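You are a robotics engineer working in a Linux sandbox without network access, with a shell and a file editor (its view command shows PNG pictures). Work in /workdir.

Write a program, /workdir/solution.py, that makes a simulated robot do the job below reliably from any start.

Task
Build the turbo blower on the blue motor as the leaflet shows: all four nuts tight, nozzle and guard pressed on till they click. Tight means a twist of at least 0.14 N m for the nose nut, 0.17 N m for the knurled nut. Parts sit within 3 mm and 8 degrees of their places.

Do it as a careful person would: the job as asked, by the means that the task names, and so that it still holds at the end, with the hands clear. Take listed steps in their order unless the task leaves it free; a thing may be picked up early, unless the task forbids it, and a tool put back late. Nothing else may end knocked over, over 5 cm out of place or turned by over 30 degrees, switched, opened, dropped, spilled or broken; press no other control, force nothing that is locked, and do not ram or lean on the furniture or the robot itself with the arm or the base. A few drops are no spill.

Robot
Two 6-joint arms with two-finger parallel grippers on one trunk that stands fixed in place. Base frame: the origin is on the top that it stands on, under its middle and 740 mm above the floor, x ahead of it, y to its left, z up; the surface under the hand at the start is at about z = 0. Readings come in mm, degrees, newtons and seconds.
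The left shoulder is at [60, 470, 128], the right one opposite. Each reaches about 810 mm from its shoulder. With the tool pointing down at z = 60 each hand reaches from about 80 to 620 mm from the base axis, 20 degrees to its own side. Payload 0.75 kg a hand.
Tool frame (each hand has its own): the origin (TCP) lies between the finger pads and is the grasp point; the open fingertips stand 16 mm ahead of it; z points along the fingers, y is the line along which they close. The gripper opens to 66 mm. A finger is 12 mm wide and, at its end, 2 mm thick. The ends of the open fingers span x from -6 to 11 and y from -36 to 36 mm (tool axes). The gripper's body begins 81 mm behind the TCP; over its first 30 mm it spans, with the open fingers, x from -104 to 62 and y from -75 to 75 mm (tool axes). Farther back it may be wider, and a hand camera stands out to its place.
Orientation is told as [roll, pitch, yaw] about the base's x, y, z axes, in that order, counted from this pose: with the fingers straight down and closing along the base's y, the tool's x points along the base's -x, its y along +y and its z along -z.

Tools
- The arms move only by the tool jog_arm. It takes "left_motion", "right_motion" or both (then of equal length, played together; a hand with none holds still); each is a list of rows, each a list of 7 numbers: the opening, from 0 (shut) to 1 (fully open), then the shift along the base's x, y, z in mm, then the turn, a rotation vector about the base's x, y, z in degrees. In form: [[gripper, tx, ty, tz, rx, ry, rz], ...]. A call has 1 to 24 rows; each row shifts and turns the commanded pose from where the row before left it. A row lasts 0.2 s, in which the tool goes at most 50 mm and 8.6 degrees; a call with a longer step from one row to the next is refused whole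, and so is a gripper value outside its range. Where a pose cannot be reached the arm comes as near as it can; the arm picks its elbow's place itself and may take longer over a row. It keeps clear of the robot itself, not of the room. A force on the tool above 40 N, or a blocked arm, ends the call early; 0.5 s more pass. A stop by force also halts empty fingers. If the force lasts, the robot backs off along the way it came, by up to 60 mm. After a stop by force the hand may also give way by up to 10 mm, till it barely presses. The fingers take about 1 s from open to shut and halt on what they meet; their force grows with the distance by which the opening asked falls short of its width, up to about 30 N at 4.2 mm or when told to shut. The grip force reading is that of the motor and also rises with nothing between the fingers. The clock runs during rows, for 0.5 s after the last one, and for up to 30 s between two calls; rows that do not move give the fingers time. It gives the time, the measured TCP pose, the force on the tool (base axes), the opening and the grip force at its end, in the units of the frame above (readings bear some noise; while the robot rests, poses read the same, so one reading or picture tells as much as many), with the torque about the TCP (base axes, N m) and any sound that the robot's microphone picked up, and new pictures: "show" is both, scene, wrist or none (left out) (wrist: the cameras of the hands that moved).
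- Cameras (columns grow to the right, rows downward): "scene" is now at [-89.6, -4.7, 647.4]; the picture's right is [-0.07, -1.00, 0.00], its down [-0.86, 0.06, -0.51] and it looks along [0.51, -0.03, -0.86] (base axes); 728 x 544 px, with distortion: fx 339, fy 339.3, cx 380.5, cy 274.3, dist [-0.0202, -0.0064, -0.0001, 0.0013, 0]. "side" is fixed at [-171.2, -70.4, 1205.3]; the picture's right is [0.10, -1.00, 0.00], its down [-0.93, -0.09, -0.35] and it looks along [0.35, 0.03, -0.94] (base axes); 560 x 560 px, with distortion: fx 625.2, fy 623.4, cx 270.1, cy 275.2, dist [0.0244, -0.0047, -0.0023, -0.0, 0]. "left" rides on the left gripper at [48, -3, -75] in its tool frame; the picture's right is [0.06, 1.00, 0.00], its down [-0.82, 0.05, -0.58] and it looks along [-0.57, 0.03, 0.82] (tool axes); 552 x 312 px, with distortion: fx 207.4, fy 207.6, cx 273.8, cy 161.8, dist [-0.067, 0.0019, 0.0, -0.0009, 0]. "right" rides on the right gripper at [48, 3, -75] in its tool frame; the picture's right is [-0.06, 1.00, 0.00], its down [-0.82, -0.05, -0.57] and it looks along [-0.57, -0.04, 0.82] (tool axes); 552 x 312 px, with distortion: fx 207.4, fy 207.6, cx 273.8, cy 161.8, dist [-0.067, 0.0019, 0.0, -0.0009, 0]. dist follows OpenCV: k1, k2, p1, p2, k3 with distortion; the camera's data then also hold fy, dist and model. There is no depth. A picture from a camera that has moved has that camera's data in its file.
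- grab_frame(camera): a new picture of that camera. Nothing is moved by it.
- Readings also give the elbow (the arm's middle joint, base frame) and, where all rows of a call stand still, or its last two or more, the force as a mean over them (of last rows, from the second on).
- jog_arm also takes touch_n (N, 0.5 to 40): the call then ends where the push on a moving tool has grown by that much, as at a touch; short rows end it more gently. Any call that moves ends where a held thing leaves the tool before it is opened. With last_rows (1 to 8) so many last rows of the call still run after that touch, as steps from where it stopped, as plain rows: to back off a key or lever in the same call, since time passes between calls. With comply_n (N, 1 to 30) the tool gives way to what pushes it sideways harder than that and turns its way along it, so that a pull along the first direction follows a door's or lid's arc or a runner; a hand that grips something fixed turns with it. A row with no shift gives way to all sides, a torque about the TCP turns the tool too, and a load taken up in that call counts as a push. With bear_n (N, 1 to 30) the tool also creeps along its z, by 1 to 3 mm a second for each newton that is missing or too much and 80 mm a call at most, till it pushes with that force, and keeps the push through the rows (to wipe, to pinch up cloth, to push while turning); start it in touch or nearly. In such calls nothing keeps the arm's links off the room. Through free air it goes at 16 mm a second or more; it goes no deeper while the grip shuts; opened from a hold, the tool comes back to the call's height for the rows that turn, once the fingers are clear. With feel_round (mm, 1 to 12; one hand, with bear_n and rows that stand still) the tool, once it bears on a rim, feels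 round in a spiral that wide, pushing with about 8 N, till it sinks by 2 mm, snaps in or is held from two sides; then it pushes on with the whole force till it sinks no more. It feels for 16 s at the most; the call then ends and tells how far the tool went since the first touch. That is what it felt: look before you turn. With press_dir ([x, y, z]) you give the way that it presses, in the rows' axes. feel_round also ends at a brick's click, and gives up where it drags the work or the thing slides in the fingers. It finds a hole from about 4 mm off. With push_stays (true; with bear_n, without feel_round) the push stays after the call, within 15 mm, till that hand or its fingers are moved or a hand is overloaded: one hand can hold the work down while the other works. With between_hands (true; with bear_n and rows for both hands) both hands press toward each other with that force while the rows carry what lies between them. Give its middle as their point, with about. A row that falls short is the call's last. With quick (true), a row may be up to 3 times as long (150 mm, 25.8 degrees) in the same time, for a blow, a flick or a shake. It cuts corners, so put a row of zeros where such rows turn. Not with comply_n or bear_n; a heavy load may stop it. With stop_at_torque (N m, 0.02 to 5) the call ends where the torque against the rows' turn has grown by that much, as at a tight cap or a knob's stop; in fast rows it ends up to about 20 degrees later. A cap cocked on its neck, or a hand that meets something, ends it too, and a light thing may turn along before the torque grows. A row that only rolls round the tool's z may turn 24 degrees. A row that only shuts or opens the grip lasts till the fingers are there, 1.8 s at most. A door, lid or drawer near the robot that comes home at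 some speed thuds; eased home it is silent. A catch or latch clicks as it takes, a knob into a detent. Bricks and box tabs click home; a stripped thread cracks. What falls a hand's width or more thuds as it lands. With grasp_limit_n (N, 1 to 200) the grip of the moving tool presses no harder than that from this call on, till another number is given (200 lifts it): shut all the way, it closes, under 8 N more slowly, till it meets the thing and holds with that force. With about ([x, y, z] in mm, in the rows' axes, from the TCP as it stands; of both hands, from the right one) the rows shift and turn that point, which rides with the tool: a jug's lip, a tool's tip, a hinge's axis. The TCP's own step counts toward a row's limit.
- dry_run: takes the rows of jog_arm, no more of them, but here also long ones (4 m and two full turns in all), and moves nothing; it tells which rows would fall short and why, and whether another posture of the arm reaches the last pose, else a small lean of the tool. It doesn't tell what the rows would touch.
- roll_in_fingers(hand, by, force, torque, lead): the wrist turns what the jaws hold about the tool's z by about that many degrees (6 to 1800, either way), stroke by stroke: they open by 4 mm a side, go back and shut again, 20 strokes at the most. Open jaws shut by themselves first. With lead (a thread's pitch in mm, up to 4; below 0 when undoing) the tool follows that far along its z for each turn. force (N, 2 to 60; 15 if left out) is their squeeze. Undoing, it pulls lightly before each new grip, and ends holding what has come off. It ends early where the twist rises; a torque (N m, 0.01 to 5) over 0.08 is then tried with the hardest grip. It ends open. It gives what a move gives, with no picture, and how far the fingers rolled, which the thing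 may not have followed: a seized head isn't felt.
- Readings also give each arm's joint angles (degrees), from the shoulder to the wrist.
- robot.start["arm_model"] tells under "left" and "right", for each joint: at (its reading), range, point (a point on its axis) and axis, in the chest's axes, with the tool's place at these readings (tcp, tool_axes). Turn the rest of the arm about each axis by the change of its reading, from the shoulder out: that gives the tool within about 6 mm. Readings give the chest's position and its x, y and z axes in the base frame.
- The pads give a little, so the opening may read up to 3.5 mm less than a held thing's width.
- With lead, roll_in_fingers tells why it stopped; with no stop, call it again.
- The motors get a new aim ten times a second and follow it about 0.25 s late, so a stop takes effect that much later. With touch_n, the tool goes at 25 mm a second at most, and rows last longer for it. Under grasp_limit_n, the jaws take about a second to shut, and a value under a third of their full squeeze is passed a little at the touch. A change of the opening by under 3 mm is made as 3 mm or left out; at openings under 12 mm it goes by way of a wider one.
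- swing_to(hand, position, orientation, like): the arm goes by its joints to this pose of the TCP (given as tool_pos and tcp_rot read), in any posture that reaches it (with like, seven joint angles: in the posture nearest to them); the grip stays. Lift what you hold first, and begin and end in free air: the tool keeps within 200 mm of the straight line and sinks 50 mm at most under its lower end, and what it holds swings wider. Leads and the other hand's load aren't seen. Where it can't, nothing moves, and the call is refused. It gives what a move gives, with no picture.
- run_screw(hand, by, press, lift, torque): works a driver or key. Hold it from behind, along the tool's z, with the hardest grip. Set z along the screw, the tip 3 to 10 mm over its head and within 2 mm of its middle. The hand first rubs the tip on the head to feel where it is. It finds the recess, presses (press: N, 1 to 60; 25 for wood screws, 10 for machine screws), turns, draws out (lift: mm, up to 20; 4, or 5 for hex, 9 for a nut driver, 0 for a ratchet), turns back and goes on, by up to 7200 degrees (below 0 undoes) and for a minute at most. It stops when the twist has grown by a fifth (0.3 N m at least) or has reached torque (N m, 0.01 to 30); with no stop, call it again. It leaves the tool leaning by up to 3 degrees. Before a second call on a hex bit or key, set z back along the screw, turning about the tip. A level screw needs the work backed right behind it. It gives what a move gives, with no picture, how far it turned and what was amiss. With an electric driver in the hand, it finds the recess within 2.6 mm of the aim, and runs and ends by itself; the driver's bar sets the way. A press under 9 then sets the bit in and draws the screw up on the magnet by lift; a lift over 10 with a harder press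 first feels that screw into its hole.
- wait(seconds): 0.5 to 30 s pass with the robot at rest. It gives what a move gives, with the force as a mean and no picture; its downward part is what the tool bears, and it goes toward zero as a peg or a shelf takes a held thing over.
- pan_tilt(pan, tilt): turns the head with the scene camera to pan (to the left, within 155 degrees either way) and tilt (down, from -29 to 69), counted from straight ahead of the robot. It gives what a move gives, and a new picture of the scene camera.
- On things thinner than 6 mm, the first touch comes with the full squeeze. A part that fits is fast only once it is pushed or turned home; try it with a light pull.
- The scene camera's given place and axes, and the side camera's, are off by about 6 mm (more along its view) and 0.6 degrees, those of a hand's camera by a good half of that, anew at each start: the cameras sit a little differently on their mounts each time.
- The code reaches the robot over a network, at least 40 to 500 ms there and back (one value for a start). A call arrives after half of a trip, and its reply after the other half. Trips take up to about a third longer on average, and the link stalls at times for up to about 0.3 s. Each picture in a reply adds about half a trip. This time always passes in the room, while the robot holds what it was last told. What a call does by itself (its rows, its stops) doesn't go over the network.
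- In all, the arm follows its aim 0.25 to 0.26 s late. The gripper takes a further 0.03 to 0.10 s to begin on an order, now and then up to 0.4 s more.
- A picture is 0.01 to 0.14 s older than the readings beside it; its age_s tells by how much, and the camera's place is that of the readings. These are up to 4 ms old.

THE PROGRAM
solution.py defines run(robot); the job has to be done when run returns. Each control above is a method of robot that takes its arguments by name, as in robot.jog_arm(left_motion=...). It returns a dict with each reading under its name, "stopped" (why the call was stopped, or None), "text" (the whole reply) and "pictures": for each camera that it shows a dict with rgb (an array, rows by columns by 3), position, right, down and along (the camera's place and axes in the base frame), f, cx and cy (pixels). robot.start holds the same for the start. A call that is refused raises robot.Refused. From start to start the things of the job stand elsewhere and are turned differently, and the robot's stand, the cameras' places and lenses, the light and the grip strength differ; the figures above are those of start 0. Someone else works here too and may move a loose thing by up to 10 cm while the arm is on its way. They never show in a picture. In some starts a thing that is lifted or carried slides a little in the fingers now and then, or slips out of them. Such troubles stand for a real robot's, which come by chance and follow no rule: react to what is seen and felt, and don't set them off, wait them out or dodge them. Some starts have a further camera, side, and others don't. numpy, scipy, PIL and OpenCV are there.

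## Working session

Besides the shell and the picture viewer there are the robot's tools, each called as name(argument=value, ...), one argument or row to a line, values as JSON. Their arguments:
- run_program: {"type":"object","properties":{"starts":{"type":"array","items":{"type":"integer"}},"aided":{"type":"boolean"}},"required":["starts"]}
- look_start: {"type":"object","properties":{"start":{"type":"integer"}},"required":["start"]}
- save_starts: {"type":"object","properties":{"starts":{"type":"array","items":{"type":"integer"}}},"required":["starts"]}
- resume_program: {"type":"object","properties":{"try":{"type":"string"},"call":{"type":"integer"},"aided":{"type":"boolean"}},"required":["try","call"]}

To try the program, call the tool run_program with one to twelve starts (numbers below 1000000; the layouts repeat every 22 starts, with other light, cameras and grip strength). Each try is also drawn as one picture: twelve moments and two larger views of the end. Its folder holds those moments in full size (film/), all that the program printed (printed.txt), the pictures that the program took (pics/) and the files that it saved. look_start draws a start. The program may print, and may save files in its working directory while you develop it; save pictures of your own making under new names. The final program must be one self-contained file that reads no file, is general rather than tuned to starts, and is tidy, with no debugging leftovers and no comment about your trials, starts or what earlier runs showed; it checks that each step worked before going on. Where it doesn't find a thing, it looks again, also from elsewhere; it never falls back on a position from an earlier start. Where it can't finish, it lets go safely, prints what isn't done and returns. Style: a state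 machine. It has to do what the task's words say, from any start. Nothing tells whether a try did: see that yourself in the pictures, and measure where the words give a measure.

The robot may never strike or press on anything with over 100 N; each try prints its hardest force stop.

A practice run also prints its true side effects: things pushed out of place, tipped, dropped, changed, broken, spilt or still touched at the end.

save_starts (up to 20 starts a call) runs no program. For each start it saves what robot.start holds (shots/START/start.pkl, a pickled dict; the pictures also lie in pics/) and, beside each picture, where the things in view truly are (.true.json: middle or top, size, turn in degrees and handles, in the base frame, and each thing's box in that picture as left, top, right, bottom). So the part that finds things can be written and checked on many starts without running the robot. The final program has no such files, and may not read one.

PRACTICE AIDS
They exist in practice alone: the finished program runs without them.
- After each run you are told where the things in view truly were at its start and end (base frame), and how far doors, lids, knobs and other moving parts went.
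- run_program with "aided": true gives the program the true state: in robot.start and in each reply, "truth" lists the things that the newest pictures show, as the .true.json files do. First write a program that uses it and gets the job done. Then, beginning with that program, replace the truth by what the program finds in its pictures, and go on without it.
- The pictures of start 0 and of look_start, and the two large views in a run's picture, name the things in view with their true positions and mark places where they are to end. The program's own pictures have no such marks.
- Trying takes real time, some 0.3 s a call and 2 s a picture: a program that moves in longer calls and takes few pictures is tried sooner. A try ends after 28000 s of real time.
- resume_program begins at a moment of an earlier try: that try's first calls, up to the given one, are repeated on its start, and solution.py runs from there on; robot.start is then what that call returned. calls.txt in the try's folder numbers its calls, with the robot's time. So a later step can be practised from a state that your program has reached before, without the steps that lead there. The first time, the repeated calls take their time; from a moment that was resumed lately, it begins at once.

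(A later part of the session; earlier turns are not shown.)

```bash
cd /workdir && cat src/f_room.py src/g_cal.py src/h_plan.py
```

```text
# ---------------------------------------------------------------- the room and the ways through it

def solid(points):
    """The upright cylinder or box round these points: x, y, the way of a side, half sides, radius, bottom, top."""
    flat = points[:, :2].astype(np.float32)
    middle, sides, angle = cv2.minAreaRect(flat)
    centre, radius = cv2.minEnclosingCircle(flat)
    heights = points[:, 2].min(), points[:, 2].max()
    if np.pi * radius ** 2 < sides[0] * sides[1]:
        return [*centre, 1, 0, 0, 0, radius, *heights]
    return [*middle, *spokes(angle)[:2], sides[0] / 2, sides[1] / 2, 0, *heights]


def distances(solids, points):
    """From each point to each solid; negative inside."""
    x, y, cos, sin, half_x, half_y, radius, bottom, top = solids.T.astype(np.float32)
    points = points.astype(np.float32)[..., None]
    dx, dy = points[..., 0, :] - x, points[..., 1, :] - y
    a, b = np.abs(dx * cos + dy * sin) - half_x, np.abs(dy * cos - dx * sin) - half_y
    flat = np.hypot(np.maximum(a, 0), np.maximum(b, 0)) + np.minimum(np.maximum(a, b), 0) - radius
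    rise = np.maximum(bottom - points[..., 2, :], points[..., 2, :] - top)
    return np.hypot(np.maximum(flat, 0), np.maximum(rise, 0)) + np.minimum(np.maximum(flat, rise), 0)


def hand_balls(opening):
    """Balls (x, y, z, radius) that fill the hand, in the tool's frame."""
    finger = [((0, 3.5, 7), 1.2, 14.5, 1.6), ((-2, 3, 8), 3.3, 8, 2.7), ((-3.5, 7), 5.8, 0, 4.4), ((-6, 7), 8.5, -10, 6.3),
              ((-11, 7), 12, -22, 8.5), ((-16, 9), 15.5, -36, 10), ((-19, 0, 17), 17, -50, 11.5), ((-12, 8), 17, -64, 12)]
    balls = [(x, side * (opening / 2 + y), z, radius) for xs, y, z, radius in finger for x in xs for side in (-1, 1)]
    balls += [(x, y, -87, 17) for x in (-13, 13) for y in (-62, -41, -20, 0, 20, 41, 62)]
    balls += [(48, 0, -79, 12), (33, 0, -82, 6), (-88, -10, -110, 25), (-88, 10, -110, 25), (-50, 0, -118, 14),
              (0, 0, -120, 35), (0, 0, -160, 38), (0, 0, -200, 38)]
    return np.array(balls, float)


def load_balls(kind, hold):
    """Points all over a held part, as balls without a radius."""
    points = np.concatenate([np.concatenate([hull, hull[::2] - (hull[::2] - hull.mean(0)) * (0.55, 0.55, 0)])
                             for hull in kind.hulls])
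    return np.c_[carry(hold, points), np.zeros(len(points))]


def placed(frames, balls):
    return np.einsum("...ij,nj->...ni", frames[..., :3, :3], balls[:, :3]) + frames[..., None, :3, 3]


def gaps(solids, frames, balls):
    """For each pose of these balls, the least room that they have; the fingers' ends may come close to the bench."""
    centres = placed(frames, balls)
    gap = (centres[..., 2] - balls[:, 3] + 7 * (balls[:, 3] < 5)).min(-1)
    if centres.size and len(solids):
        low, high = centres.reshape(-1, 3).min(0), centres.reshape(-1, 3).max(0)
        near = solids[distances(solids, (low + high) / 2) < norm(high - low) / 2 + 50]
        if len(near):
            gap = np.minimum(gap, (distances(near, centres).min(-1) - balls[:, 3]).min(-1))
    return gap


TRUNK_HULLS = [drum(34, z, z + 100) - (0.2 * z + 10, 0, 0) for z in range(0, 700, 100)]
ROBOT_HULLS = [drum(56, 0, 30), *TRUNK_HULLS[:2]] + [
    hull + (*shoulder[:2], 0) for shoulder in SHOULDERS.values()
    for hull in (drum(110, 0, 22), drum(68, 0, 170), block((-200, 0), (-62, 62), (0, 80)))]
MOTOR_HULLS = [drum(PLATE_RADIUS + 0.5, -13, 0), drum(64, -PLATE_HEIGHT, -13),
               block((-86, 86), (-86, 86), (-PLATE_HEIGHT, 12 - PLATE_HEIGHT))]
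SPIKE_HULLS = [drum(4, 0, SHAFT_TOP)] + [carry(stud, drum(4.5, 0, STUD_TOP)) for stud in STUDS]


RACK_HULL = block((-23, 23), (-126, 126), (0, 10))
LEAFLET_HULL = np.concatenate([block((x,), (-214, 214), (z,)) for x, z in ((0, 0), (134, 270), (196, 0))])
LEAFLET_STAIRS = [block((134 * low / 270, 196), (-214, 214), (0, low + 30)) for low in range(0, 270, 30)]


class Room:
    """What is known to stand on the bench."""

    def __init__(self):
        self.motor = self.rack = self.leaflet = None
        self.loose, self.built = [], []

    def screens(self):
        """What hides the bench and has no loose part in front of it."""
        return ([carry(self.motor, MOTOR_HULLS[0]), carry(self.leaflet, LEAFLET_HULL)]
                + [hull for thing in self.built for hull in thing.hulls])

    def fixtures(self):
        return ROBOT_HULLS + [carry(self.motor, hull) for hull in MOTOR_HULLS + SPIKE_HULLS] + [carry(self.rack, RACK_HULL)]

    def solids(self, without=None):
        hulls = self.fixtures() + TRUNK_HULLS[2:] + [carry(self.leaflet, hull) for hull in LEAFLET_STAIRS]
        hulls += self.all_hulls(without)
        if without and without.level:
            hulls[len(ROBOT_HULLS)] -= 7 * UP  # the fingers' ends may come close to the plate for a part that lies on it
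        return np.array([solid(hull) for hull in hulls])

    def all_hulls(self, without=None):
        return [hull for thing in self.loose + self.built if thing is not without for hull in thing.hulls]


def sight_gaps(solids, points, eyes):
    """How widely the lines of sight from points to eyes pass the solids."""
    ways = eyes - points
    lengths = np.minimum(np.array([12, 26, 42, 60, 80, 105, 135]), norm(ways)[..., None])
    return distances(solids, points[..., None, :] + unit(ways)[..., None, :] * lengths[..., None]).min((-1, -2))


class Blocked(Exception):
    """There is no way to do what was planned."""


def raised(arm, joints, level):
    """The same posture with the tool at this level or above, drawn in if the arm would be stretched."""
    tool = arm.tool_at(joints)
    if tool[2, 3] >= level:
        return joints
    tool = shift(z=level - tool[2, 3]) @ tool
    wrist = tool[:3, 3] - HAND * tool[:3, 2] - SHOULDERS[arm.side]
    excess = norm(wrist[:2]) - np.sqrt(max(595 ** 2 - wrist[2] ** 2, 1))
    return np.clip(arm.solve(shift(*-max(excess, 0) * unit(wrist[:2])) @ tool), JOINT_LOW, JOINT_HIGH)


def spaced(arm, corners, pace):
    """Joint angles along straight lines through the corners, one set to a row, starting and ending gently."""
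    fine = np.concatenate([np.linspace(a, b, 24) for a, b in zip(corners, corners[1:])])
    tools = arm.tool_at(fine)
    turns = np.degrees(Rotation.from_matrix(tools[1:, :3, :3] @ np.swapaxes(tools[:-1, :3, :3], 1, 2)).magnitude())
    steps = np.maximum(norm(np.diff(tools[:, :3, 3], axis=0)), np.maximum(5.4 * turns, 4 * np.abs(np.diff(fine, axis=0)).max(1)))
    way = np.r_[0, np.cumsum(steps + 1e-6)]
    marks = [0.0]
    while marks[-1] < way[-1]:
        marks.append(marks[-1] + min(pace, 14 + 0.8 * marks[-1], 8 + 0.4 * (way[-1] - marks[-1])))
    return np.stack([np.interp(np.array(marks) * way[-1] / marks[-1], way, angles) for angles in fine.T], 1)


def route(arm, solids, goal, balls, margin, pace):
    """The lowest way to these joint angles that keeps the margin, or near its ends as much of it as there is."""
    start = arm.goal - arm.trim
    best, most = None, -np.inf
    for level in (0, 70, 110, 150, 190, 230, 270, 320):
        corners = [start, raised(arm, start, level), raised(arm, goal, level), goal]
        path = spaced(arm, corners, 12)
        elbow, wrist, tools = chain(arm.side, path + arm.offsets)
        forearm = elbow + (wrist - elbow) * np.linspace(0.1, 0.9, 5)[:, None, None]
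        gap = np.minimum(gaps(solids, tools, balls), distances(solids, forearm).min((0, 2)) - 36)
        from_ends = [norm(tools[:, :3, 3] - tools[end, :3, 3]) for end in (0, -1)]
        needed = np.minimum(margin, np.minimum(gap[0] + 0.1 * from_ends[0], gap[-1] + 0.1 * from_ends[1]) - 3)
        spare = (gap - needed).min()
        if spare > most and (spare >= 0 or gap.min() > min(gap[0], gap[-1], 6) - 2):
            best, most = corners, spare
        if spare >= 0:
            break
    if best is None:
        raise Blocked("no clear way for the %s arm" % arm.side)
    return spaced(arm, best, pace)[1:]
# ---------------------------------------------------------------- finding the motor, and the arms' errors by it

def grid_of(half, step):
    marks = np.arange(-(half // step), half // step + 1) * step
    return np.stack([*np.meshgrid(marks, marks), np.zeros((len(marks),) * 2)], -1).reshape(-1, 3)


def shifted(frame, offsets):
    frames = np.repeat(frame[None], len(offsets), 0)
    frames[:, :3, 3] += offsets
    return frames


def find_plate(view, guess, half, depths=(0,)):
    """The motor's slotted plate within so many mm of a guess: first its rim, then its slots, then both together."""
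    frames = shifted(guess, np.concatenate([grid_of(half, 3) + depth * UP for depth in depths]))
    scores = edge_scores(view, Edges.circle(PLATE_RADIUS, 0, GREY, 14), frames)
    best = Fit(guess)
    for _ in range(4):
        rim = frames[scores.argmax()]
        scores[norm(frames[:, :3, 3] - rim[:3, 3]) < 9] = -1
        turned = np.concatenate([shifted(rim @ pose(rz(yaw)), grid_of(6, 2)) for yaw in range(-24, 25, 2)])
        start = turned[edge_scores(view, SLOT_EDGES[::3], turned).argmax()]
        fit = fit_shape(view, PLATE, start, PLATE_SPREAD, (6, 6, 5, 4, 3, 2, 1.5, 1.5))
        best = max(best, fit, key=lambda f: f.share)
        if best.share > 0.85:
            break
    return best


PLATE_SPREAD = np.array([8, 8, 12, 4, 4, 4])
MOUNT_SPREAD = np.array([3, 3, 3, 0.4, 0.4, 0.4])
ARM_SPREAD = np.r_[np.full(6, 2.0), MOUNT_SPREAD]


def weighting(information, spread, floor):
    """The matrix that scales a pose's error by how well a fit has told it."""
    covariance = np.linalg.inv(information + 0.01 * np.eye(6)) * np.outer(spread, spread) + np.diag(np.square(floor))
    return np.linalg.cholesky(np.linalg.inv(covariance)).T


def looking_at(arm, solids, targets, reaches, strain, room):
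    """Easy poses of the tool, with so much room round the hand, in each of which its camera has a target in sight."""
    random, size = np.random.default_rng(0), len(targets)
    yaw, pitch, roll = random.uniform((-150, -50, -35), (150, 65, 35), (size, 3)).T
    tools = np.tile(np.eye(4), (size, 1, 1))
    tools[:, :3, :3] = about(2, yaw) @ about(1, pitch) @ about(0, roll) @ DOWN
    sight = np.c_[random.uniform((-0.7, -0.45), (0.7, -0.2), (size, 2)), np.ones(size)]
    spot = carry(arm.mount, unit(sight) * random.uniform(*reaches, (size, 1)))
    tools[:, :3, 3] = targets - np.einsum("nij,nj->ni", tools[:, :3, :3], spot)
    tools = tools[arm.strain(tools) < strain]
    return tools[gaps(solids, tools, hand_balls(FULL_OPENING)) > room]


class Calibration:
    """The joints' zero errors, the cameras' seats and the motor's place, from views of the plate and the fingers."""

    def __init__(self, arms, room):
        self.arms, self.room = arms, room
        self.first_guess = untwist(room.motor)[[0, 1, 5]]
        self.unknowns = np.zeros(27)  # per arm six joints and six for the camera, then the motor's x, y and yaw
        self.plates, self.fingers = [], []

    def unpack(self, unknowns, arm):
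        own = unknowns[12 * self.arms.index(arm):][:12] * ARM_SPREAD
        x, y, yaw = self.first_guess + unknowns[24:] * (8, 8, 2)
        return own[:6], arm.nominal_mount @ twist(own[6:]), pose(rz(yaw), (x, y, PLATE_HEIGHT))

    def plate_errors(self, unknowns, arm, joints, seen):
        offsets, mount, motor = self.unpack(unknowns, arm)
        errors = inv(motor) @ forward(arm.side, joints + offsets) @ mount @ seen
        return np.c_[errors[:, :3, 3], Rotation.from_matrix(errors[:, :3, :3]).as_rotvec(degrees=True)]

    def residuals(self, unknowns):
        parts = [unknowns]
        for arm in self.arms:
            own = [entry[1:] for entry in self.plates if entry[0] is arm]
            if own:
                joints, seen, weights = map(np.array, zip(*own))
                parts.append(np.einsum("nij,nj->ni", weights, self.plate_errors(unknowns, arm, joints, seen)).ravel())
        for arm, seat, weight in self.fingers:
            parts.append(weight @ untwist(inv(self.unpack(unknowns, arm)[1]) @ seat))
        return np.concatenate(parts)

    def solve(self):
        self.unknowns = least_squares(self.residuals, self.unknowns, 3)
        for arm in self.arms:
            arm.offsets, arm.mount, self.room.motor = self.unpack(self.unknowns, arm)

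    def count(self, arm):
        return sum(entry[0] is arm for entry in self.plates)

    def add_plate(self, arm, view):
        fit = find_plate(view, self.room.motor, *((18,) if self.count(arm) > 2 else (66, (-24, -12, 0, 12, 24))))
        if fit.share > 0.7 and fit.count > 90:
            weight = weighting(fit.information, PLATE_SPREAD, (0.15, 0.15, 0.15, 0.06, 0.06, 0.04))
            self.plates.append((arm, view.joints, inv(view.pose) @ fit.pose, weight))
            self.solve()

    def add_fingers(self, arm, views):
        """In the mean of several pictures only the fingers are sharp, and they show where the camera sits."""
        view = copy.copy(views[0])
        view.colour, view.pose = np.mean([v.colour for v in views], 0), np.eye(4)
        fingers = Drawing(finger_edges(arm.width).moved(inv(arm.mount)))
        fit = fit_shape(view, fingers, np.eye(4), MOUNT_SPREAD, (8, 7, 6, 5, 4, 3, 2, 1.5), covered=0 * view.covered)
        if fit.share > 0.6:
            weight = weighting(fit.information, MOUNT_SPREAD, (0.12, 0.12, 0.12, 0.01, 0.01, 0.01))
            self.fingers.append((arm, arm.mount @ inv(fit.pose), weight))
            self.solve()

    def viewpoints(self, arm, count):
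        """Postures that see the whole plate and tell the most, the first of them from well above it."""
        tools = looking_at(arm, self.room.solids(), np.tile(self.room.motor[:3, 3], (6000, 1)), (170, 380), 0.5, 45)
        seen = np.linalg.inv(tools @ arm.mount) @ self.room.motor
        eyes = np.linalg.inv(seen)[:, :3, 3]
        lens = arm.first_view
        keep = (lens.shows(lens.lens(placed(seen, PLATE.fixed.points[::5]))).mean(1) > 0.72) & (unit(eyes)[:, 2] > 0.7)
        keep &= tools[:, 1, 3] * np.sign(SHOULDERS[arm.side][1]) > -150
        joints, seen, height = arm.solve(tools[keep]), seen[keep], tools[keep, 2, 3]
        distance, steep = norm(eyes[keep]), unit(eyes[keep])[:, 2]
        slopes = np.stack([self.plate_errors(self.unknowns + 1e-3 * e, arm, joints, seen) for e in np.eye(27)], -1) / 1e-3
        slopes /= np.outer(0.5 + (distance / 250) ** 2 / 2, (0.2, 0.2, 0.3, 0.12, 0.12, 0.06))[..., None]
        chosen, information = [], np.eye(27)
        for turn_number in range(count):
            gain = np.linalg.slogdet(information + np.swapaxes(slopes, 1, 2) @ slopes)[1]
            gain[chosen] = 0
            chosen.append((gain if turn_number else steep + np.minimum(height, 290) / 300).argmax())
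            information = information + slopes[chosen[-1]].T @ slopes[chosen[-1]]
        tour = chosen[:1]
        while len(tour) < count:
            tour.append(min(set(chosen) - set(tour), key=lambda i: norm(joints[i] - joints[tour[-1]])))
        return arm.tool_at(joints[tour])
# ---------------------------------------------------------------- the leaflet's steps, and how to hold each part

def tipped(back, tilt, height):
    """A vane's pose in its slot's frame, its thin end drawn back from the slot's, tipped down and at this height."""
    return shift(back - 15, 0, height) @ pose(ry(-tilt)) @ shift(15)


class Step:
    """One part to fit. seats: its poses on the motor, of which any free one will do. It first meets the motor
    `entry` mm above its seat, and the fingers can bring it down to `lowest` mm above it."""

    def __init__(self, kind, seats, entry, lowest=0.0, twist_needed=0.0, clicks=False):
        self.kind, self.seats, self.entry, self.lowest = kind, seats, entry, lowest
        self.twist_needed, self.clicks = twist_needed, clicks
        self.lead_in = tipped(8, 7, entry + 5) if kind is VANE else shift(z=entry + 5)


def on_shaft(kind, height, **options):
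    return Step(kind, [shift(z=height)], SHAFT_TOP - height, **options)


NUT_SEAT, NOZZLE_SEAT, GUARD_SEAT = CASING_SEAT + np.array([LUG_TOP, INLET_TOP - 9, INLET_TOP + 19])
STEPS = ([on_shaft(BEARING, -34.5, lowest=6), on_shaft(COLLAR, -12.5)]
         + [Step(VANE, [slot @ shift(z=-SLOT_DEPTH) for slot in SLOTS], SLOT_DEPTH)] * 7
         + [on_shaft(IMPELLER, SHAFT_STEP), on_shaft(SLEEVE, 48), on_shaft(NOSE_NUT, 62.8, twist_needed=0.14),
            on_shaft(CASING, CASING_SEAT)]
         + [Step(KNURLED_NUT, [stud @ shift(z=NUT_SEAT) for stud in STUDS], STUD_TOP - NUT_SEAT, twist_needed=0.17)] * 3
         + [Step(NOZZLE, [shift(z=NOZZLE_SEAT)], 9, clicks=True), Step(GUARD, [shift(z=GUARD_SEAT)], 7, clicks=True)])
BACK_OFF = 55.0
TURNS = np.array([pose(rz(angle)) for angle in range(0, 360, 15)])


class Grips:
    """The ways to hold a kind of part, as the tool's poses in its frame. The tool comes from one of its sides,
    slanting about the line along which the fingers close, and in a tight place also rolled."""

    def __init__(self, kind):
        nut = kind in (NOSE_NUT, KNURLED_NUT)
        sides = [a + b for a in range(0, 360, 90) for b in (-20, 0, 20)] if kind is VANE else range(0, 360, 15)
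        steepest = 140 if len(kind.rests) > 1 else 50
        slants = sorted([*range(-steepest, steepest + 1, 10), -5, 5])
        rolls = (-24, -12, 0, 12, 24) if kind.width < 40 else (0,)
        self.side, self.slant, self.roll = np.reshape(np.meshgrid(sides, slants, rolls), (3, -1))
        askew = np.abs(wrap(4 * self.side) / 4) * (kind is VANE)
        self.lengthwise = (kind is VANE) & (np.abs(np.sin(np.radians(self.side))) > 0.7)
        self.widths = np.where(self.lengthwise, 30, kind.width + askew / 4)
        self.plain = (self.roll == 0) & (askew == 0)
        self.fitting = self.plain & ~self.lengthwise & (np.abs(self.slant) <= (10 if nut or kind in (NOZZLE, GUARD) else 40))
        self.risk = (self.roll / 12) ** 2 + askew / 10 * (1 + 3 * self.lengthwise) + self.lengthwise
        wide = kind.points[norm(kind.points[:, :2]) > self.widths.max() / 2 + 3]
        shelf = wide[:, 2].max() + 3.5 if len(wide) else -9
        dip = 5 * np.abs(np.sin(np.radians(self.slant))) + kind.width / 2 * np.abs(np.sin(np.radians(self.roll)))
        self.tools = np.tile(np.eye(4), (len(self.side), 1, 1))
        self.tools[:, :3, :3] = about(2, self.side) @ about(1, self.slant) @ about(0, self.roll) @ DOWN
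        self.tools[:, 2, 3] = np.maximum(kind.tips + 2, shelf + dip)
        self.risk[self.tools[:, 2, 3] > kind.height - 2] = np.inf
        self.tools = self.tools @ shift(0 if nut else -3, 0, -14)


GRIPS = {kind: Grips(kind) for kind in KINDS}


def opening_for(width):
    return min(width + 12, FULL_OPENING)


def tilt_of(tools):
    return np.degrees(np.arccos(np.clip(-tools[..., 2, 2], -1, 1)))


def remoteness(tools, other):
    """How far poses are from another, a degree counting as a millimetre."""
    cosine = ((tools[..., :3, :3] * other[:3, :3]).sum((-1, -2)) - 1) / 2
    return norm(tools[..., :3, 3] - other[:3, 3]) + np.degrees(np.arccos(np.clip(cosine, -1, 1)))


def tightness(gap):
    return np.where(gap > 0.8, 4 * np.clip(1 - gap / 9, 0, 1) ** 2, np.inf)


def kept_above(tools, width, level):
    """The same poses, raised as far as needed to keep the fingertips' corners just over a level."""
    corners = block((-1.6, 8.5), (-width / 2 - 1, width / 2 + 1), (16,))
    tools = tools.copy()
    tools[..., 2, 3] += np.maximum(level + 0.2 - placed(tools, corners)[..., 2].min(-1), 0)
    return tools


def reach_costs(arm, solids, tools, opening, outside=None):
    """How awkward it is to work in each of these poses and to come straight from a pose outside; infinite if impossible."""
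    outside = tools @ shift(z=-BACK_OFF) if outside is None else outside
    costs = np.where(tilt_of(tools) < 62, (tilt_of(tools) / 35) ** 2, np.inf)
    away = lambda share: (tools + share * (outside - tools))[np.isfinite(costs)]
    for share, weight in ((0, 1), (1, 0.5)):
        if np.isfinite(costs).any():
            costs[np.isfinite(costs)] += weight * arm.strain(away(share))
    gap = np.min([gaps(solids, away(share), hand_balls(opening)) for share in (0, 0.15, 0.35, 0.6, 1)], 0)
    costs[np.isfinite(costs)] += tightness(gap)
    return costs


def stances(kind, frame):
    """The poses that describe a part as it lies: a reversible one may count either end as its top."""
    other = frame @ pose(rx(180), kind.height * UP)
    return [stance for stance in (frame, other)[:1 + kind.reversible] if stance[2, 2] > -0.7]


class Choice:
    """An arm, its tool's pose and the part's pose that goes with it."""

    def __init__(self, cost=np.inf, arm=None, tool=None, part=None, width=0.0, seat=None):
        self.cost, self.arm, self.tool, self.part, self.width, self.seat = cost, arm, tool, part, width, seat

    def __lt__(self, other):
        return self.cost < other.cost


class Planner:
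    """Chooses how to take a loose part, and where to put it: into a seat, or onto the bench to be taken anew."""

    def __init__(self, arms, room, step, seats, thing):
        self.arms, self.step, self.kind, self.thing = arms, step, step.kind, thing
        self.solids = room.solids(without=thing)
        self.seats = [(seat, room.motor @ seat) for seat in seats]
        self.grips = grips = GRIPS[self.kind]
        self.fitting = {arm: np.full(len(grips.tools), np.inf) for arm in arms}
        for arm, fitting in self.fitting.items():
            fitting[grips.fitting] = np.min([self.seat_costs(arm, frame, grips.tools[grips.fitting])
                                             for _, frame in self.seats], 0)
            for slant in set(grips.slant) if self.kind.round else ():
                fitting[grips.fitting & (grips.slant == slant)] = fitting[grips.slant == slant].min()
        self.detour = min(fitting.min() for fitting in self.fitting.values()) + 2 + 2 * thing.moves

    def seat_costs(self, arm, parts, tools):
        """parts: poses of the seated part; tools: poses of the tool in the part's frame."""
        lift = max(self.step.lowest, 9 - self.kind.tips - self.step.seats[0][2, 3])
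        return 2 * reach_costs(arm, self.solids, shift(z=lift) @ parts @ tools, self.kind.width + 3,
                               shift(z=7) @ parts @ self.step.lead_in @ tools)

    def grip(self, frame, level, plain):
        grips, choices = self.grips, [Choice()]
        standing = (tilt_of(grips.tools) / 35) ** 2 + tightness(gaps([], grips.tools, hand_balls(30)))
        standing = np.where(tilt_of(grips.tools) < 62, standing, 9).clip(0, 9)
        for arm, stance, width in itertools.product(self.arms, stances(self.kind, frame), set(grips.widths)):
            tools = stance @ grips.tools
            even = np.abs(tools[:, 2, 1]) < np.sin(np.radians(np.abs(grips.roll) + 9))
            these = np.flatnonzero((grips.widths == width) & even & (grips.plain if plain else ~grips.plain))
            tools = kept_above(tools[these], width, level)
            costs = (reach_costs(arm, self.solids, tools, opening_for(width))
                     + (grips.risk + np.minimum(self.fitting[arm], self.detour + standing))[these])
            tools, costs = tools[np.isfinite(costs)], costs[np.isfinite(costs)]
            if len(costs):
                costs += self.drawbacks(arm, tools, carry(stance, self.kind.middle))
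                choices.append(Choice(costs.min(), arm, tools[costs.argmin()], stance, width))
        return min(choices)

    def drawbacks(self, arm, tools, middle):
        """For each grip: that the part is out of sight on the way in, that the hand is elsewhere, that it has failed."""
        outside = tools @ shift(z=-BACK_OFF)
        unseen = sight_gaps(self.solids, middle, (outside @ arm.mount)[:, :3, 3]) < min(self.kind.radius / 2, 6)
        elsewhere = np.minimum(remoteness(outside, arm.aimed) / 60, 0.7)
        failed = sum(remoteness(tools, tool) < 25 for tool in self.thing.failed_grips)
        return 2.5 * unseen + elsewhere + 1.5 * failed

    def take(self):
        choice = self.grip(self.thing.pose, self.thing.level, True)
        return choice if choice.cost < self.detour + 1 else min(choice, self.grip(self.thing.pose, self.thing.level, False))

    def into_seat(self, arm, hold):
        choices = [Choice()]
        slant = tilt_of(inv(hold))
        lengthwise = self.kind is VANE and abs(hold[1, 0]) > 0.5
        if slant < (14 if self.step.twist_needed or self.step.clicks else 46) and not lengthwise:
            for seat, frame in self.seats:
                parts = frame @ (TURNS if self.kind.round else TURNS[:1])
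                costs = self.seat_costs(arm, parts, inv(hold))
                choices.append(Choice(costs.min(), arm, parts[costs.argmin()] @ inv(hold), parts[costs.argmin()], seat=seat))
        return min(choices)

    def free_spots(self, arm):
        """Places on the bench with room for the part and the fingers, well apart, the most handy first."""
        spots = grid_of(450, 15) + (300, 0, 0)
        spots = spots[(spots[:, 0] > 60) & (spots[:, 0] < 460)]
        room = distances(self.solids, spots[:, None] + np.outer((5, 40, 75), UP)).min((1, 2)) - self.kind.radius
        spots, room = spots[room > 12], room[room > 12]
        far = {other: norm(spots[:, :2] - SHOULDERS[other.side][:2]) for other in self.arms}
        stretch = {other: np.clip((d - 430) / 110, 0, None) ** 2 + np.clip((280 - d) / 60, 0, None) ** 2
                   for other, d in far.items()}
        worry = (stretch[arm] + np.min([stretch[other] + min(self.fitting[other].min(), 20) for other in self.arms], 0)
                 + 4 * np.clip(1 - room / 80, 0, 1) ** 2 + norm(spots - arm.tool[:3, 3]) / 600)
        chosen = []
        for spot in spots[np.argsort(worry)]:
            if all(norm(spot - other) > 45 for other in chosen):
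                chosen.append(spot)
                yield spot

    def onto_bench(self, arm, hold, width):
        choices = [Choice()]
        for number, spot in enumerate(self.free_spots(arm)):
            for rest in self.kind.rests:
                parts = shift(*spot) @ TURNS @ self.kind.resting(rest)
                if self.kind.round and rest is not UPRIGHT:
                    parts = parts @ pose(rz(bearing_of(-hold[1, :2]) + 90))
                    parts = np.concatenate([parts, parts @ pose(rz(180))])
                tools = parts @ inv(hold)
                costs = reach_costs(arm, self.solids, tools, opening_for(width))
                for i in np.argsort(costs)[:1 if self.kind.round and rest is UPRIGHT else 6]:
                    if np.isfinite(costs[i]):
                        choices.append(Choice(costs[i] + self.grip(parts[i], 0, True).cost, arm, tools[i], parts[i]))
                if np.isfinite(min(choices).cost):
                    break
            if number >= (2 if np.isfinite(min(choices).cost) else 12):
                break
        return min(choices)

    def put(self, arm, hold, width, trusted):
        choice = self.into_seat(arm, hold) if trusted else Choice()
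        if choice.cost > self.detour + 0.5:
            aside = self.onto_bench(arm, hold, width)
            aside.cost += 2 + 2 * self.thing.moves
            choice = min(choice, aside)
        return choice
```

```bash
cd /workdir && cat src/j_find.py src/k_look.py
```

```text
# ---------------------------------------------------------------- finding the loose parts by their paint and outline

LIKENESS = {  # for a part of each paint, how much a pixel of each paint speaks for it
    Paint.SILVER: (-0.7, -0.12, 1, 0.6, -0.5, -0.3, -0.2, -0.5),
    Paint.BLACK: (-0.8, -0.12, 0.1, 1, -0.5, -0.5, -0.5, -0.5),
    Paint.RED: (-1, -0.12, -0.2, -0.2, 1, 0.3, -0.5, -0.5),
    Paint.ORANGE: (-1, -0.12, -0.2, 0.1, 0.3, 1, 0.3, -0.5),
    Paint.BRASS: (-1, -0.12, 0.5, 0.3, -0.5, 0.1, 1, 0.5),
    Paint.YELLOW: (-0.3, -0.12, -0.3, 0, -0.5, 0.2, 0.7, 1)}
GREYS = (Paint.SILVER, Paint.BLACK)
BORDER = 5


def silhouette(view, kind, frame):
    """How much of each pixel a part covers, in a piece of the picture with a border; and that piece's first pixel."""
    mirrors_the_bench = kind is SLEEVE and frame[2, 2] > 0.9
    outlines = [view.pixels(carry(frame, hull)) for hull in ([drum(7.6, 14, 14.6)] if mirrors_the_bench else kind.hulls)]
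    corner = np.floor(np.concatenate(outlines).min(0)).astype(int) - BORDER
    size = np.ceil(np.concatenate(outlines).max(0)).astype(int) - corner + BORDER + 1
    fine = np.zeros(3 * size[::-1], np.float32)
    for outline in outlines:
        cv2.fillConvexPoly(fine, cv2.convexHull(np.rint(3 * (outline - corner) + 1).astype(np.int32)), 1)
    return cv2.resize(fine, tuple(size), interpolation=cv2.INTER_AREA), corner


def window(paint, corner, shape):
    """A piece of a picture's paints; what lies outside the picture is hidden."""
    return cv2.warpAffine(paint, np.array([[1.0, 0, -corner[0]], [0, 1, -corner[1]]]), tuple(map(int, shape[::-1])),
                          flags=cv2.INTER_NEAREST, borderValue=int(Paint.HIDDEN))


def best_cover(view, paint, kind, frame, reach):
    """Shift a part by up to so many pixels till it best covers its own paint: the score and the pose."""
    mask, corner = silhouette(view, kind, frame)
    evidence = np.float32(LIKENESS[kind.paint])[window(paint, corner - reach, np.add(mask.shape, 2 * reach))]
    sums = cv2.matchTemplate(evidence, mask, cv2.TM_CCORR)
    offset = np.argwhere(sums >= sums.max() - 0.01)
    offset = offset[len(offset) // 2][::-1] - reach
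    middle = carry(frame, kind.middle)
    return sums.max(), shift(*view.on_level(view.pixels(middle) + offset, middle[2])[0] - middle) @ frame


def covers(view, paint, kind, rest, pixel, reach, level):
    """A part that rests in one way near a pixel, at all its turns: scores and poses, the best first."""
    spot = view.on_level(pixel, level + carry(kind.resting(rest), kind.middle)[2])[0]
    yaws = range(0, 360, 360 if kind.round and rest is UPRIGHT else 15)
    odds = 1 if rest is UPRIGHT or kind is NOSE_NUT else 0.95 if kind is VANE else 0.7
    guesses = [best_cover(view, paint, kind, shift(z=level) @ kind.resting(rz(yaw) @ rest, *spot[:2]), reach) for yaw in yaws]
    guesses = [best_cover(view, paint, kind, frame, 4) for _, frame in sorted(guesses, key=lambda guess: -guess[0])[:6]]
    return sorted([(odds * score, frame) for score, frame in guesses], key=lambda guess: -guess[0])


def best_part(view, paint, kinds, blob, level):
    """The part that best explains a blob of pixels."""
    centre, half = blob.mean(0), np.ptp(blob, axis=0).max() / 2
    best, most = None, 0
    for kind, rest in [(kind, rest) for kind in kinds for rest in kind.rests]:
        size = kind.radius * view.scale(view.on_level(centre, level + kind.height / 2)[0])
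        if 0.06 * size ** 2 < len(blob) < 25 * size ** 2 and size < 260:
            reach = int(np.clip(half - size, 0, 90) + 0.8 * size + 2)
            score, frame = covers(view, paint, kind, rest, centre, reach, level)[0]
            if score > most:
                best, most = Thing(kind, frame, level), score
    return best


class Looks:
    """What a picture has of a thing: the share of it in sight, how well its paint fills that, the share of bare bench
    in it and around it, and the contrast there."""

    def __init__(self, view, paint, thing):
        mask, corner = silhouette(view, thing.kind, thing.pose)
        piece = window(paint, corner, mask.shape)
        near, far = (cv2.dilate(mask, np.ones((2 * by + 1,) * 2)) > 0.5 * mask.max() for by in (1, BORDER - 1))
        seen = mask * (piece != Paint.HIDDEN)
        self.shown = seen.sum() / mask.sum()
        self.fill = (np.take(LIKENESS[thing.kind.paint], piece) * seen).sum() / (seen.sum() + 1e-6)
        self.bare = mask[piece == Paint.BENCH].sum() / mask.sum()
        self.apart = np.mean(piece[far & ~near] == Paint.BENCH)
        light = window(view.colour[..., 1], corner, mask.shape)[near & (piece != Paint.HIDDEN)]
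        self.contrast = np.ptp(np.log(np.percentile(light, (4, 96)) + 0.03)) if light.size else 0.0
        if thing.kind.paint in GREYS:
            self.credible = self.shown > 0.55 and self.apart > 0.55 and self.fill > 0.35 and self.contrast > 0.4
            self.credible &= np.mean(piece[mask > 0.5] >= Paint.RED) < 0.15
        else:
            self.credible = self.shown > 0.25 and self.apart > 0.2 and self.fill > 0.55


def sight_parts(view, paint, level=0.0):
    """The parts that rest on a level, from a picture's paints in which all that is not loose is hidden."""
    paint, blobs, things = paint.copy(), [], []
    for own in LIKENESS:
        count, labels, stats, centres = cv2.connectedComponentsWithStats((paint == own).astype(np.uint8))
        scales = view.scale(view.on_level(centres, level + 10))
        blobs += [(area, own, np.argwhere(labels == i)[:, ::-1]) for i, area in enumerate(stats[:, 4] / scales ** 2)
                  if i and stats[i, 4] > 5 and 35 < area < 40000 and scales[i] > 0.3]
    for _, own, blob in sorted(blobs, key=lambda entry: (entry[1] in GREYS and entry[0] < 900, -entry[0])):
        kinds = [kind for kind in KINDS if LIKENESS[kind.paint][own] >= 0.5 or {own, kind.paint} == set(GREYS)]
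        least = max(5, 0.15 * len(blob))
        while len(blob := blob[paint[blob[:, 1], blob[:, 0]] == own]) > least:
            thing = best_part(view, paint, kinds, blob, level)
            looks = thing and Looks(view, paint, thing)
            if not thing or not looks.credible:
                break
            thing.clarity = view.scale(thing.middle) * looks.shown ** 2
            things.append(thing)
            paint[view.cover(thing.hulls, 2, onto=0 * view.covered) > 0] = Paint.HIDDEN
    return things


def find_white(view, paint, length, depth, open_behind):
    """A white strip that lies roughly along y with the bench around it, or with none behind it: a score and its pose."""
    step, rim = 2.5, 16
    places = np.stack(np.meshgrid(np.arange(150, 720, step), np.arange(-400, 700, step), 6.0, indexing="ij"), -1)[:, :, 0]
    laid = cv2.remap(paint, view.pixels(places).astype(np.float32), None, cv2.INTER_NEAREST, borderValue=int(Paint.HIDDEN))
    rows, columns = int(0.3 * length / step), int((length / 2 + 2 * rim) / step)
    evidence = np.pad(np.float32((-1, 0, 1, 0, 0, 0, 0, 0))[laid], [(rows, rows), (columns, columns)])
    local = step * np.moveaxis(np.mgrid[-rows:rows + 1, -columns:columns + 1], 0, -1)
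    finds = []
    for yaw in np.arange(-24.0, 25):
        x, y = np.moveaxis(local @ rz(yaw)[:2, :2], -1, 0)
        inside = (np.abs(x) < depth / 2) & (np.abs(y) < length / 2)
        near = (x > -depth / 2 - rim) & (x < depth / 2 + rim * (not open_behind)) & (np.abs(y) < length / 2 + rim)
        sums = cv2.matchTemplate(evidence, np.float32(2 * inside - 1) * near, cv2.TM_CCORR) / near.sum()
        finds.append((sums.max(), pose(rz(yaw), places[np.unravel_index(sums.argmax(), sums.shape)] * (1, 1, 0))))
    return max(finds, key=lambda find: find[0])


def doubt_of(thing):
    """How many mm off a thing's place may be."""
    return 7 + min(3 / (thing.clarity + 1e-6), 12) + 0.1 * thing.kind.radius


def bench_paints(room, view):
    """A picture's paints with all hidden that cannot be a loose part on the bench."""
    paint = paints(view.colour)
    rows, columns = paint.shape
    x, y, _ = view.on_level(np.mgrid[2:columns:4, 2:rows:4].T.reshape(-1, 2), 15).T
    beyond = ((x < -72) | (x > 680) | (np.abs(y) > 640)).reshape(len(range(2, rows, 4)), -1)
    hidden = cv2.resize(beyond.astype(np.uint8), (columns, rows), interpolation=cv2.INTER_NEAREST) | view.covered
    hidden = view.cover(room.screens(), 2, onto=hidden)
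    behind = view.cover(room.fixtures(), 2, onto=hidden)
    paint[(hidden > 0) | ((behind > 0) & (paint < Paint.RED))] = Paint.HIDDEN
    return paint


def plate_paints(room, view):
    """The same for the motor's plate, whose grey counts as the ground."""
    paint = paints(view.colour)
    paint[paint < Paint.RED] = Paint.BENCH
    over = view.cover([carry(room.motor, drum(PLATE_RADIUS - 2, 0, 12))], 0, onto=0 * view.covered)
    paint[(over == 0) | (view.cover([hull for thing in room.built for hull in thing.hulls], 4) > 0)] = Paint.HIDDEN
    return paint


def level_paints(room, view, level):
    return plate_paints(room, view) if level else bench_paints(room, view)


def furnish(room, view):
    """Find the leaflet and the rack in a picture from the head."""
    paint = paints(view.colour)
    paint[view.cover(ROBOT_HULLS + [carry(room.motor, hull) for hull in MOTOR_HULLS + SPIKE_HULLS], 1) > 0] = Paint.HIDDEN
    leaflet_score, strip = find_white(view, paint, 420, 30, True)
    room.leaflet = strip @ shift(-12)
    paint[view.cover([carry(room.leaflet, LEAFLET_HULL)], 2) > 0] = Paint.HIDDEN
    rack_score, room.rack = find_white(view, paint, 250, 50, False)
    return min(leaflet_score, rack_score) > 0.55


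def renew(view, paint, old, new):
    """Take over a new sighting of a known part, but keep the way it lies unless the picture speaks against that."""
    score, frame = best_cover(view, paint, old.kind, old.pose, int((doubt_of(old) + doubt_of(new)) * view.scale(old.middle)))
    same = new.kind is old.kind and score > 0.97 * best_cover(view, paint, new.kind, new.pose, 1)[0]
    old.kind, old.pose, old.clarity = new.kind, frame if same else new.pose, new.clarity


def vanished(view, paint, thing):
    scale = view.scale(thing.middle)
    if not (0.35 < scale < 4 and view.shows(view.pixels(thing.middle))):
        return False
    ghost = Thing(thing.kind, best_cover(view, paint, thing.kind, thing.pose, int(doubt_of(thing) * scale))[1])
    return Looks(view, paint, ghost).bare > (0.35 if thing.kind is CASING else 0.8)


def take_stock(room, view, level=0.0):
    """Bring the list of the loose parts on a level up to date from a picture; return its paints."""
    paint = level_paints(room, view, level)
    unmatched, fresh = [thing for thing in room.loose if thing.level == level], []
    for new in sorted(sight_parts(view, paint, level), key=lambda thing: -thing.kind.radius):
        alike = [old for old in unmatched if old.kind.paint is new.kind.paint and abs(old.kind.radius - new.kind.radius) < 3]
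        old = min(alike, key=lambda old: norm(old.middle - new.middle), default=None)
        if old and norm(old.middle - new.middle) < max(doubt_of(old) + doubt_of(new), 1.4 * new.kind.radius):
            unmatched.remove(old)
            if new.clarity > 0.8 * old.clarity or norm(old.middle - new.middle) > doubt_of(new):
                renew(view, paint, old, new)
        elif new.clarity > 0.05:
            fresh.append(new)
    room.loose = [thing for thing in room.loose if thing not in unmatched or not vanished(view, paint, thing)]
    for new in fresh:
        larger = [hull for old in room.loose if old.kind.radius > new.kind.radius + 3 and
                  (LIKENESS[old.kind.paint][new.kind.paint] >= 0.5 or {old.kind.paint, new.kind.paint} <= set(GREYS))
                  for hull in old.hulls]
        twin = any(old.kind.paint is new.kind.paint and norm(old.middle - new.middle) < 14 for old in room.loose)
        if not twin and view.shows(view.pixels(new.middle), view.cover(larger, int(8 * view.scale(new.middle)), 0 * view.covered)):
            room.loose.append(new)
    return paint


def lookout(arms, room, points, worths, reaches, without=None):
    """The arm and the tool's pose from which a hand's camera sees the most of these points, by their worth."""
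    points = points[np.random.default_rng(0).choice(len(points), 100, p=worths / worths.sum())]
    solids, choices = room.solids(without), [Choice()]
    for arm in arms:
        tools = looking_at(arm, room.solids(), np.tile(points, (20, 1)), reaches, 1.5, 28)[:160]
        if len(tools):
            cameras, lens = tools @ arm.mount, arm.first_view
            local = placed(np.linalg.inv(cameras), points)
            seen = lens.shows(lens.lens(local)) & (local[..., 2] > 40) & (norm(local) < 1.3 * reaches[1])
            seen = seen * np.clip(sight_gaps(solids, points, cameras[:, None, :3, 3]) / 6, 0, 1)
            costs = arm.strain(tools) / 20 + (tilt_of(tools) / 200) ** 2 - seen.mean(1)
            choices.append(Choice(costs.min(), arm, tools[costs.argmin()]))
    if min(choices).arm is None:
        raise Blocked("no hand can look there")
    return min(choices)
# ---------------------------------------------------------------- a close look at one part

def sharpen(view, kind, frame, doubt, covered=None):
    """Fit a part that rests on a level, within so many mm of a guess."""
    turning = not kind.round or frame[2, 2] < 0.9
    middle = shift(*carry(frame, kind.middle))
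    starts = []
    for yaw in (-12, -6, 0, 6, 12) if turning else (0,):
        turned = middle @ pose(rz(yaw)) @ inv(middle) @ frame
        edges = kind.shape.edges(carry(inv(turned), view.pose[:3, 3]))
        frames = shifted(turned, grid_of(doubt, 1.0))
        scores = edge_scores(view, edges[::len(edges.points) // 70 + 1], frames, covered)
        starts.append((scores.max(), frames[scores.argmax()]))
    start = max(starts, key=lambda entry: entry[0])[1]
    spread = spread_about(shift(*carry(start, kind.middle)), start, (2, 2, 0.8, 0.3, 0.3, 6 if turning else 0.01))
    return fit_shape(view, kind.shape, start, spread, (4, 3, 2, 1.5, 1.5), covered)


def examine(view, paint, thing, covered):
    """Of all that a thing may be, and all the ways it may lie, the kind and the fit that a close picture bears out best."""
    pixel, reach = view.pixels(thing.middle), int(doubt_of(thing) * view.scale(thing.middle))
    score, frame = best_cover(view, paint, thing.kind, thing.pose, reach)
    guesses = [(score * (1 if thing.kind is VANE else 1.08), thing.kind, frame)]
    for kind in (BEARING, KNURLED_NUT) if thing.kind.paint is Paint.BRASS else (thing.kind,):
        for rest in kind.rests:
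            score, frame = covers(view, paint, kind, rest, pixel, reach, thing.level)[0]
            guesses.append((score, kind, frame))
            if kind is VANE:
                middle = shift(*carry(frame, kind.middle))
                score, frame = best_cover(view, paint, kind, middle @ pose(rz(180)) @ inv(middle) @ frame, 6)
                guesses.append((score, kind, frame))
    most = max(score for score, _, _ in guesses)
    fits = [(score / most if most > 9 else 0, kind, sharpen(view, kind, frame, 3, covered)) for score, kind, frame in guesses]
    return max(fits, key=lambda entry: entry[0] + entry[2].share)[1:]


def fit_displaced(view, shape, guess, axes, tight, loose, covered):
    """Fit a part that should be within the tight deviations (along and about these axes) but may be within the loose."""
    spread = spread_about(axes, guess, tight)
    near = fit_shape(view, shape, guess, spread, (5, 4, 3, 2, 1.5, 1.5), covered)
    spread = spread_about(axes, guess, loose)
    steps = np.random.default_rng(0).uniform(-1.6, 1.6, (1500, 6)) * loose
    frames = np.tile(np.eye(4), (len(steps), 1, 1))
    frames[:, :3, :3], frames[:, :3, 3] = Rotation.from_rotvec(steps[:, 3:], degrees=True).as_matrix(), steps[:, :3]
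    frames = axes @ frames @ inv(axes) @ guess
    edges = shape.edges(carry(inv(guess), view.pose[:3, 3]))
    scores = edge_scores(view, edges[::len(edges.points) // 70 + 1], frames, covered)
    far = max((fit_shape(view, shape, guess, spread, (5, 4, 3, 2, 1.5, 1.5), covered, start)
               for start in (near.pose, *frames[np.argsort(-scores)[:2]])), key=lambda fit: fit.share)
    best = far if near.share < 0.45 and far.share > near.share + 0.2 else near
    best.both = near, far
    return best


def in_hand(view, kind, hold):
    """Fit a part that the fingers hold; they hide nothing of what lies between them."""
    guess = view.tool @ hold
    between = view.cover([carry(guess, kind.hulls[0])], 3, onto=0 * view.covered)
    return fit_displaced(view, kind.shape, guess, view.tool @ shift(3, 0, 14), np.array([1, 0.5, 0.5, 0.7, 0.7, 2]),
                         np.array([3, 0.6, 3.5, 1.2, 8, 3]), view.covered & ~between)


def on_motor(view, kind, seat):
    """Fit a part that was left in its seat."""
    loose = (3, 1.5, 3, 4, 6, 5) if kind is VANE else (0.7, 0.7, 5, 1, 1, 1)
    shape = SEATED_VANE_SHAPE if kind is VANE else kind.shape
    return fit_displaced(view, shape, seat, seat, np.array([0.6, 0.6, 0.5, 0.6, 0.6, 1]), np.array(loose), view.covered)
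```

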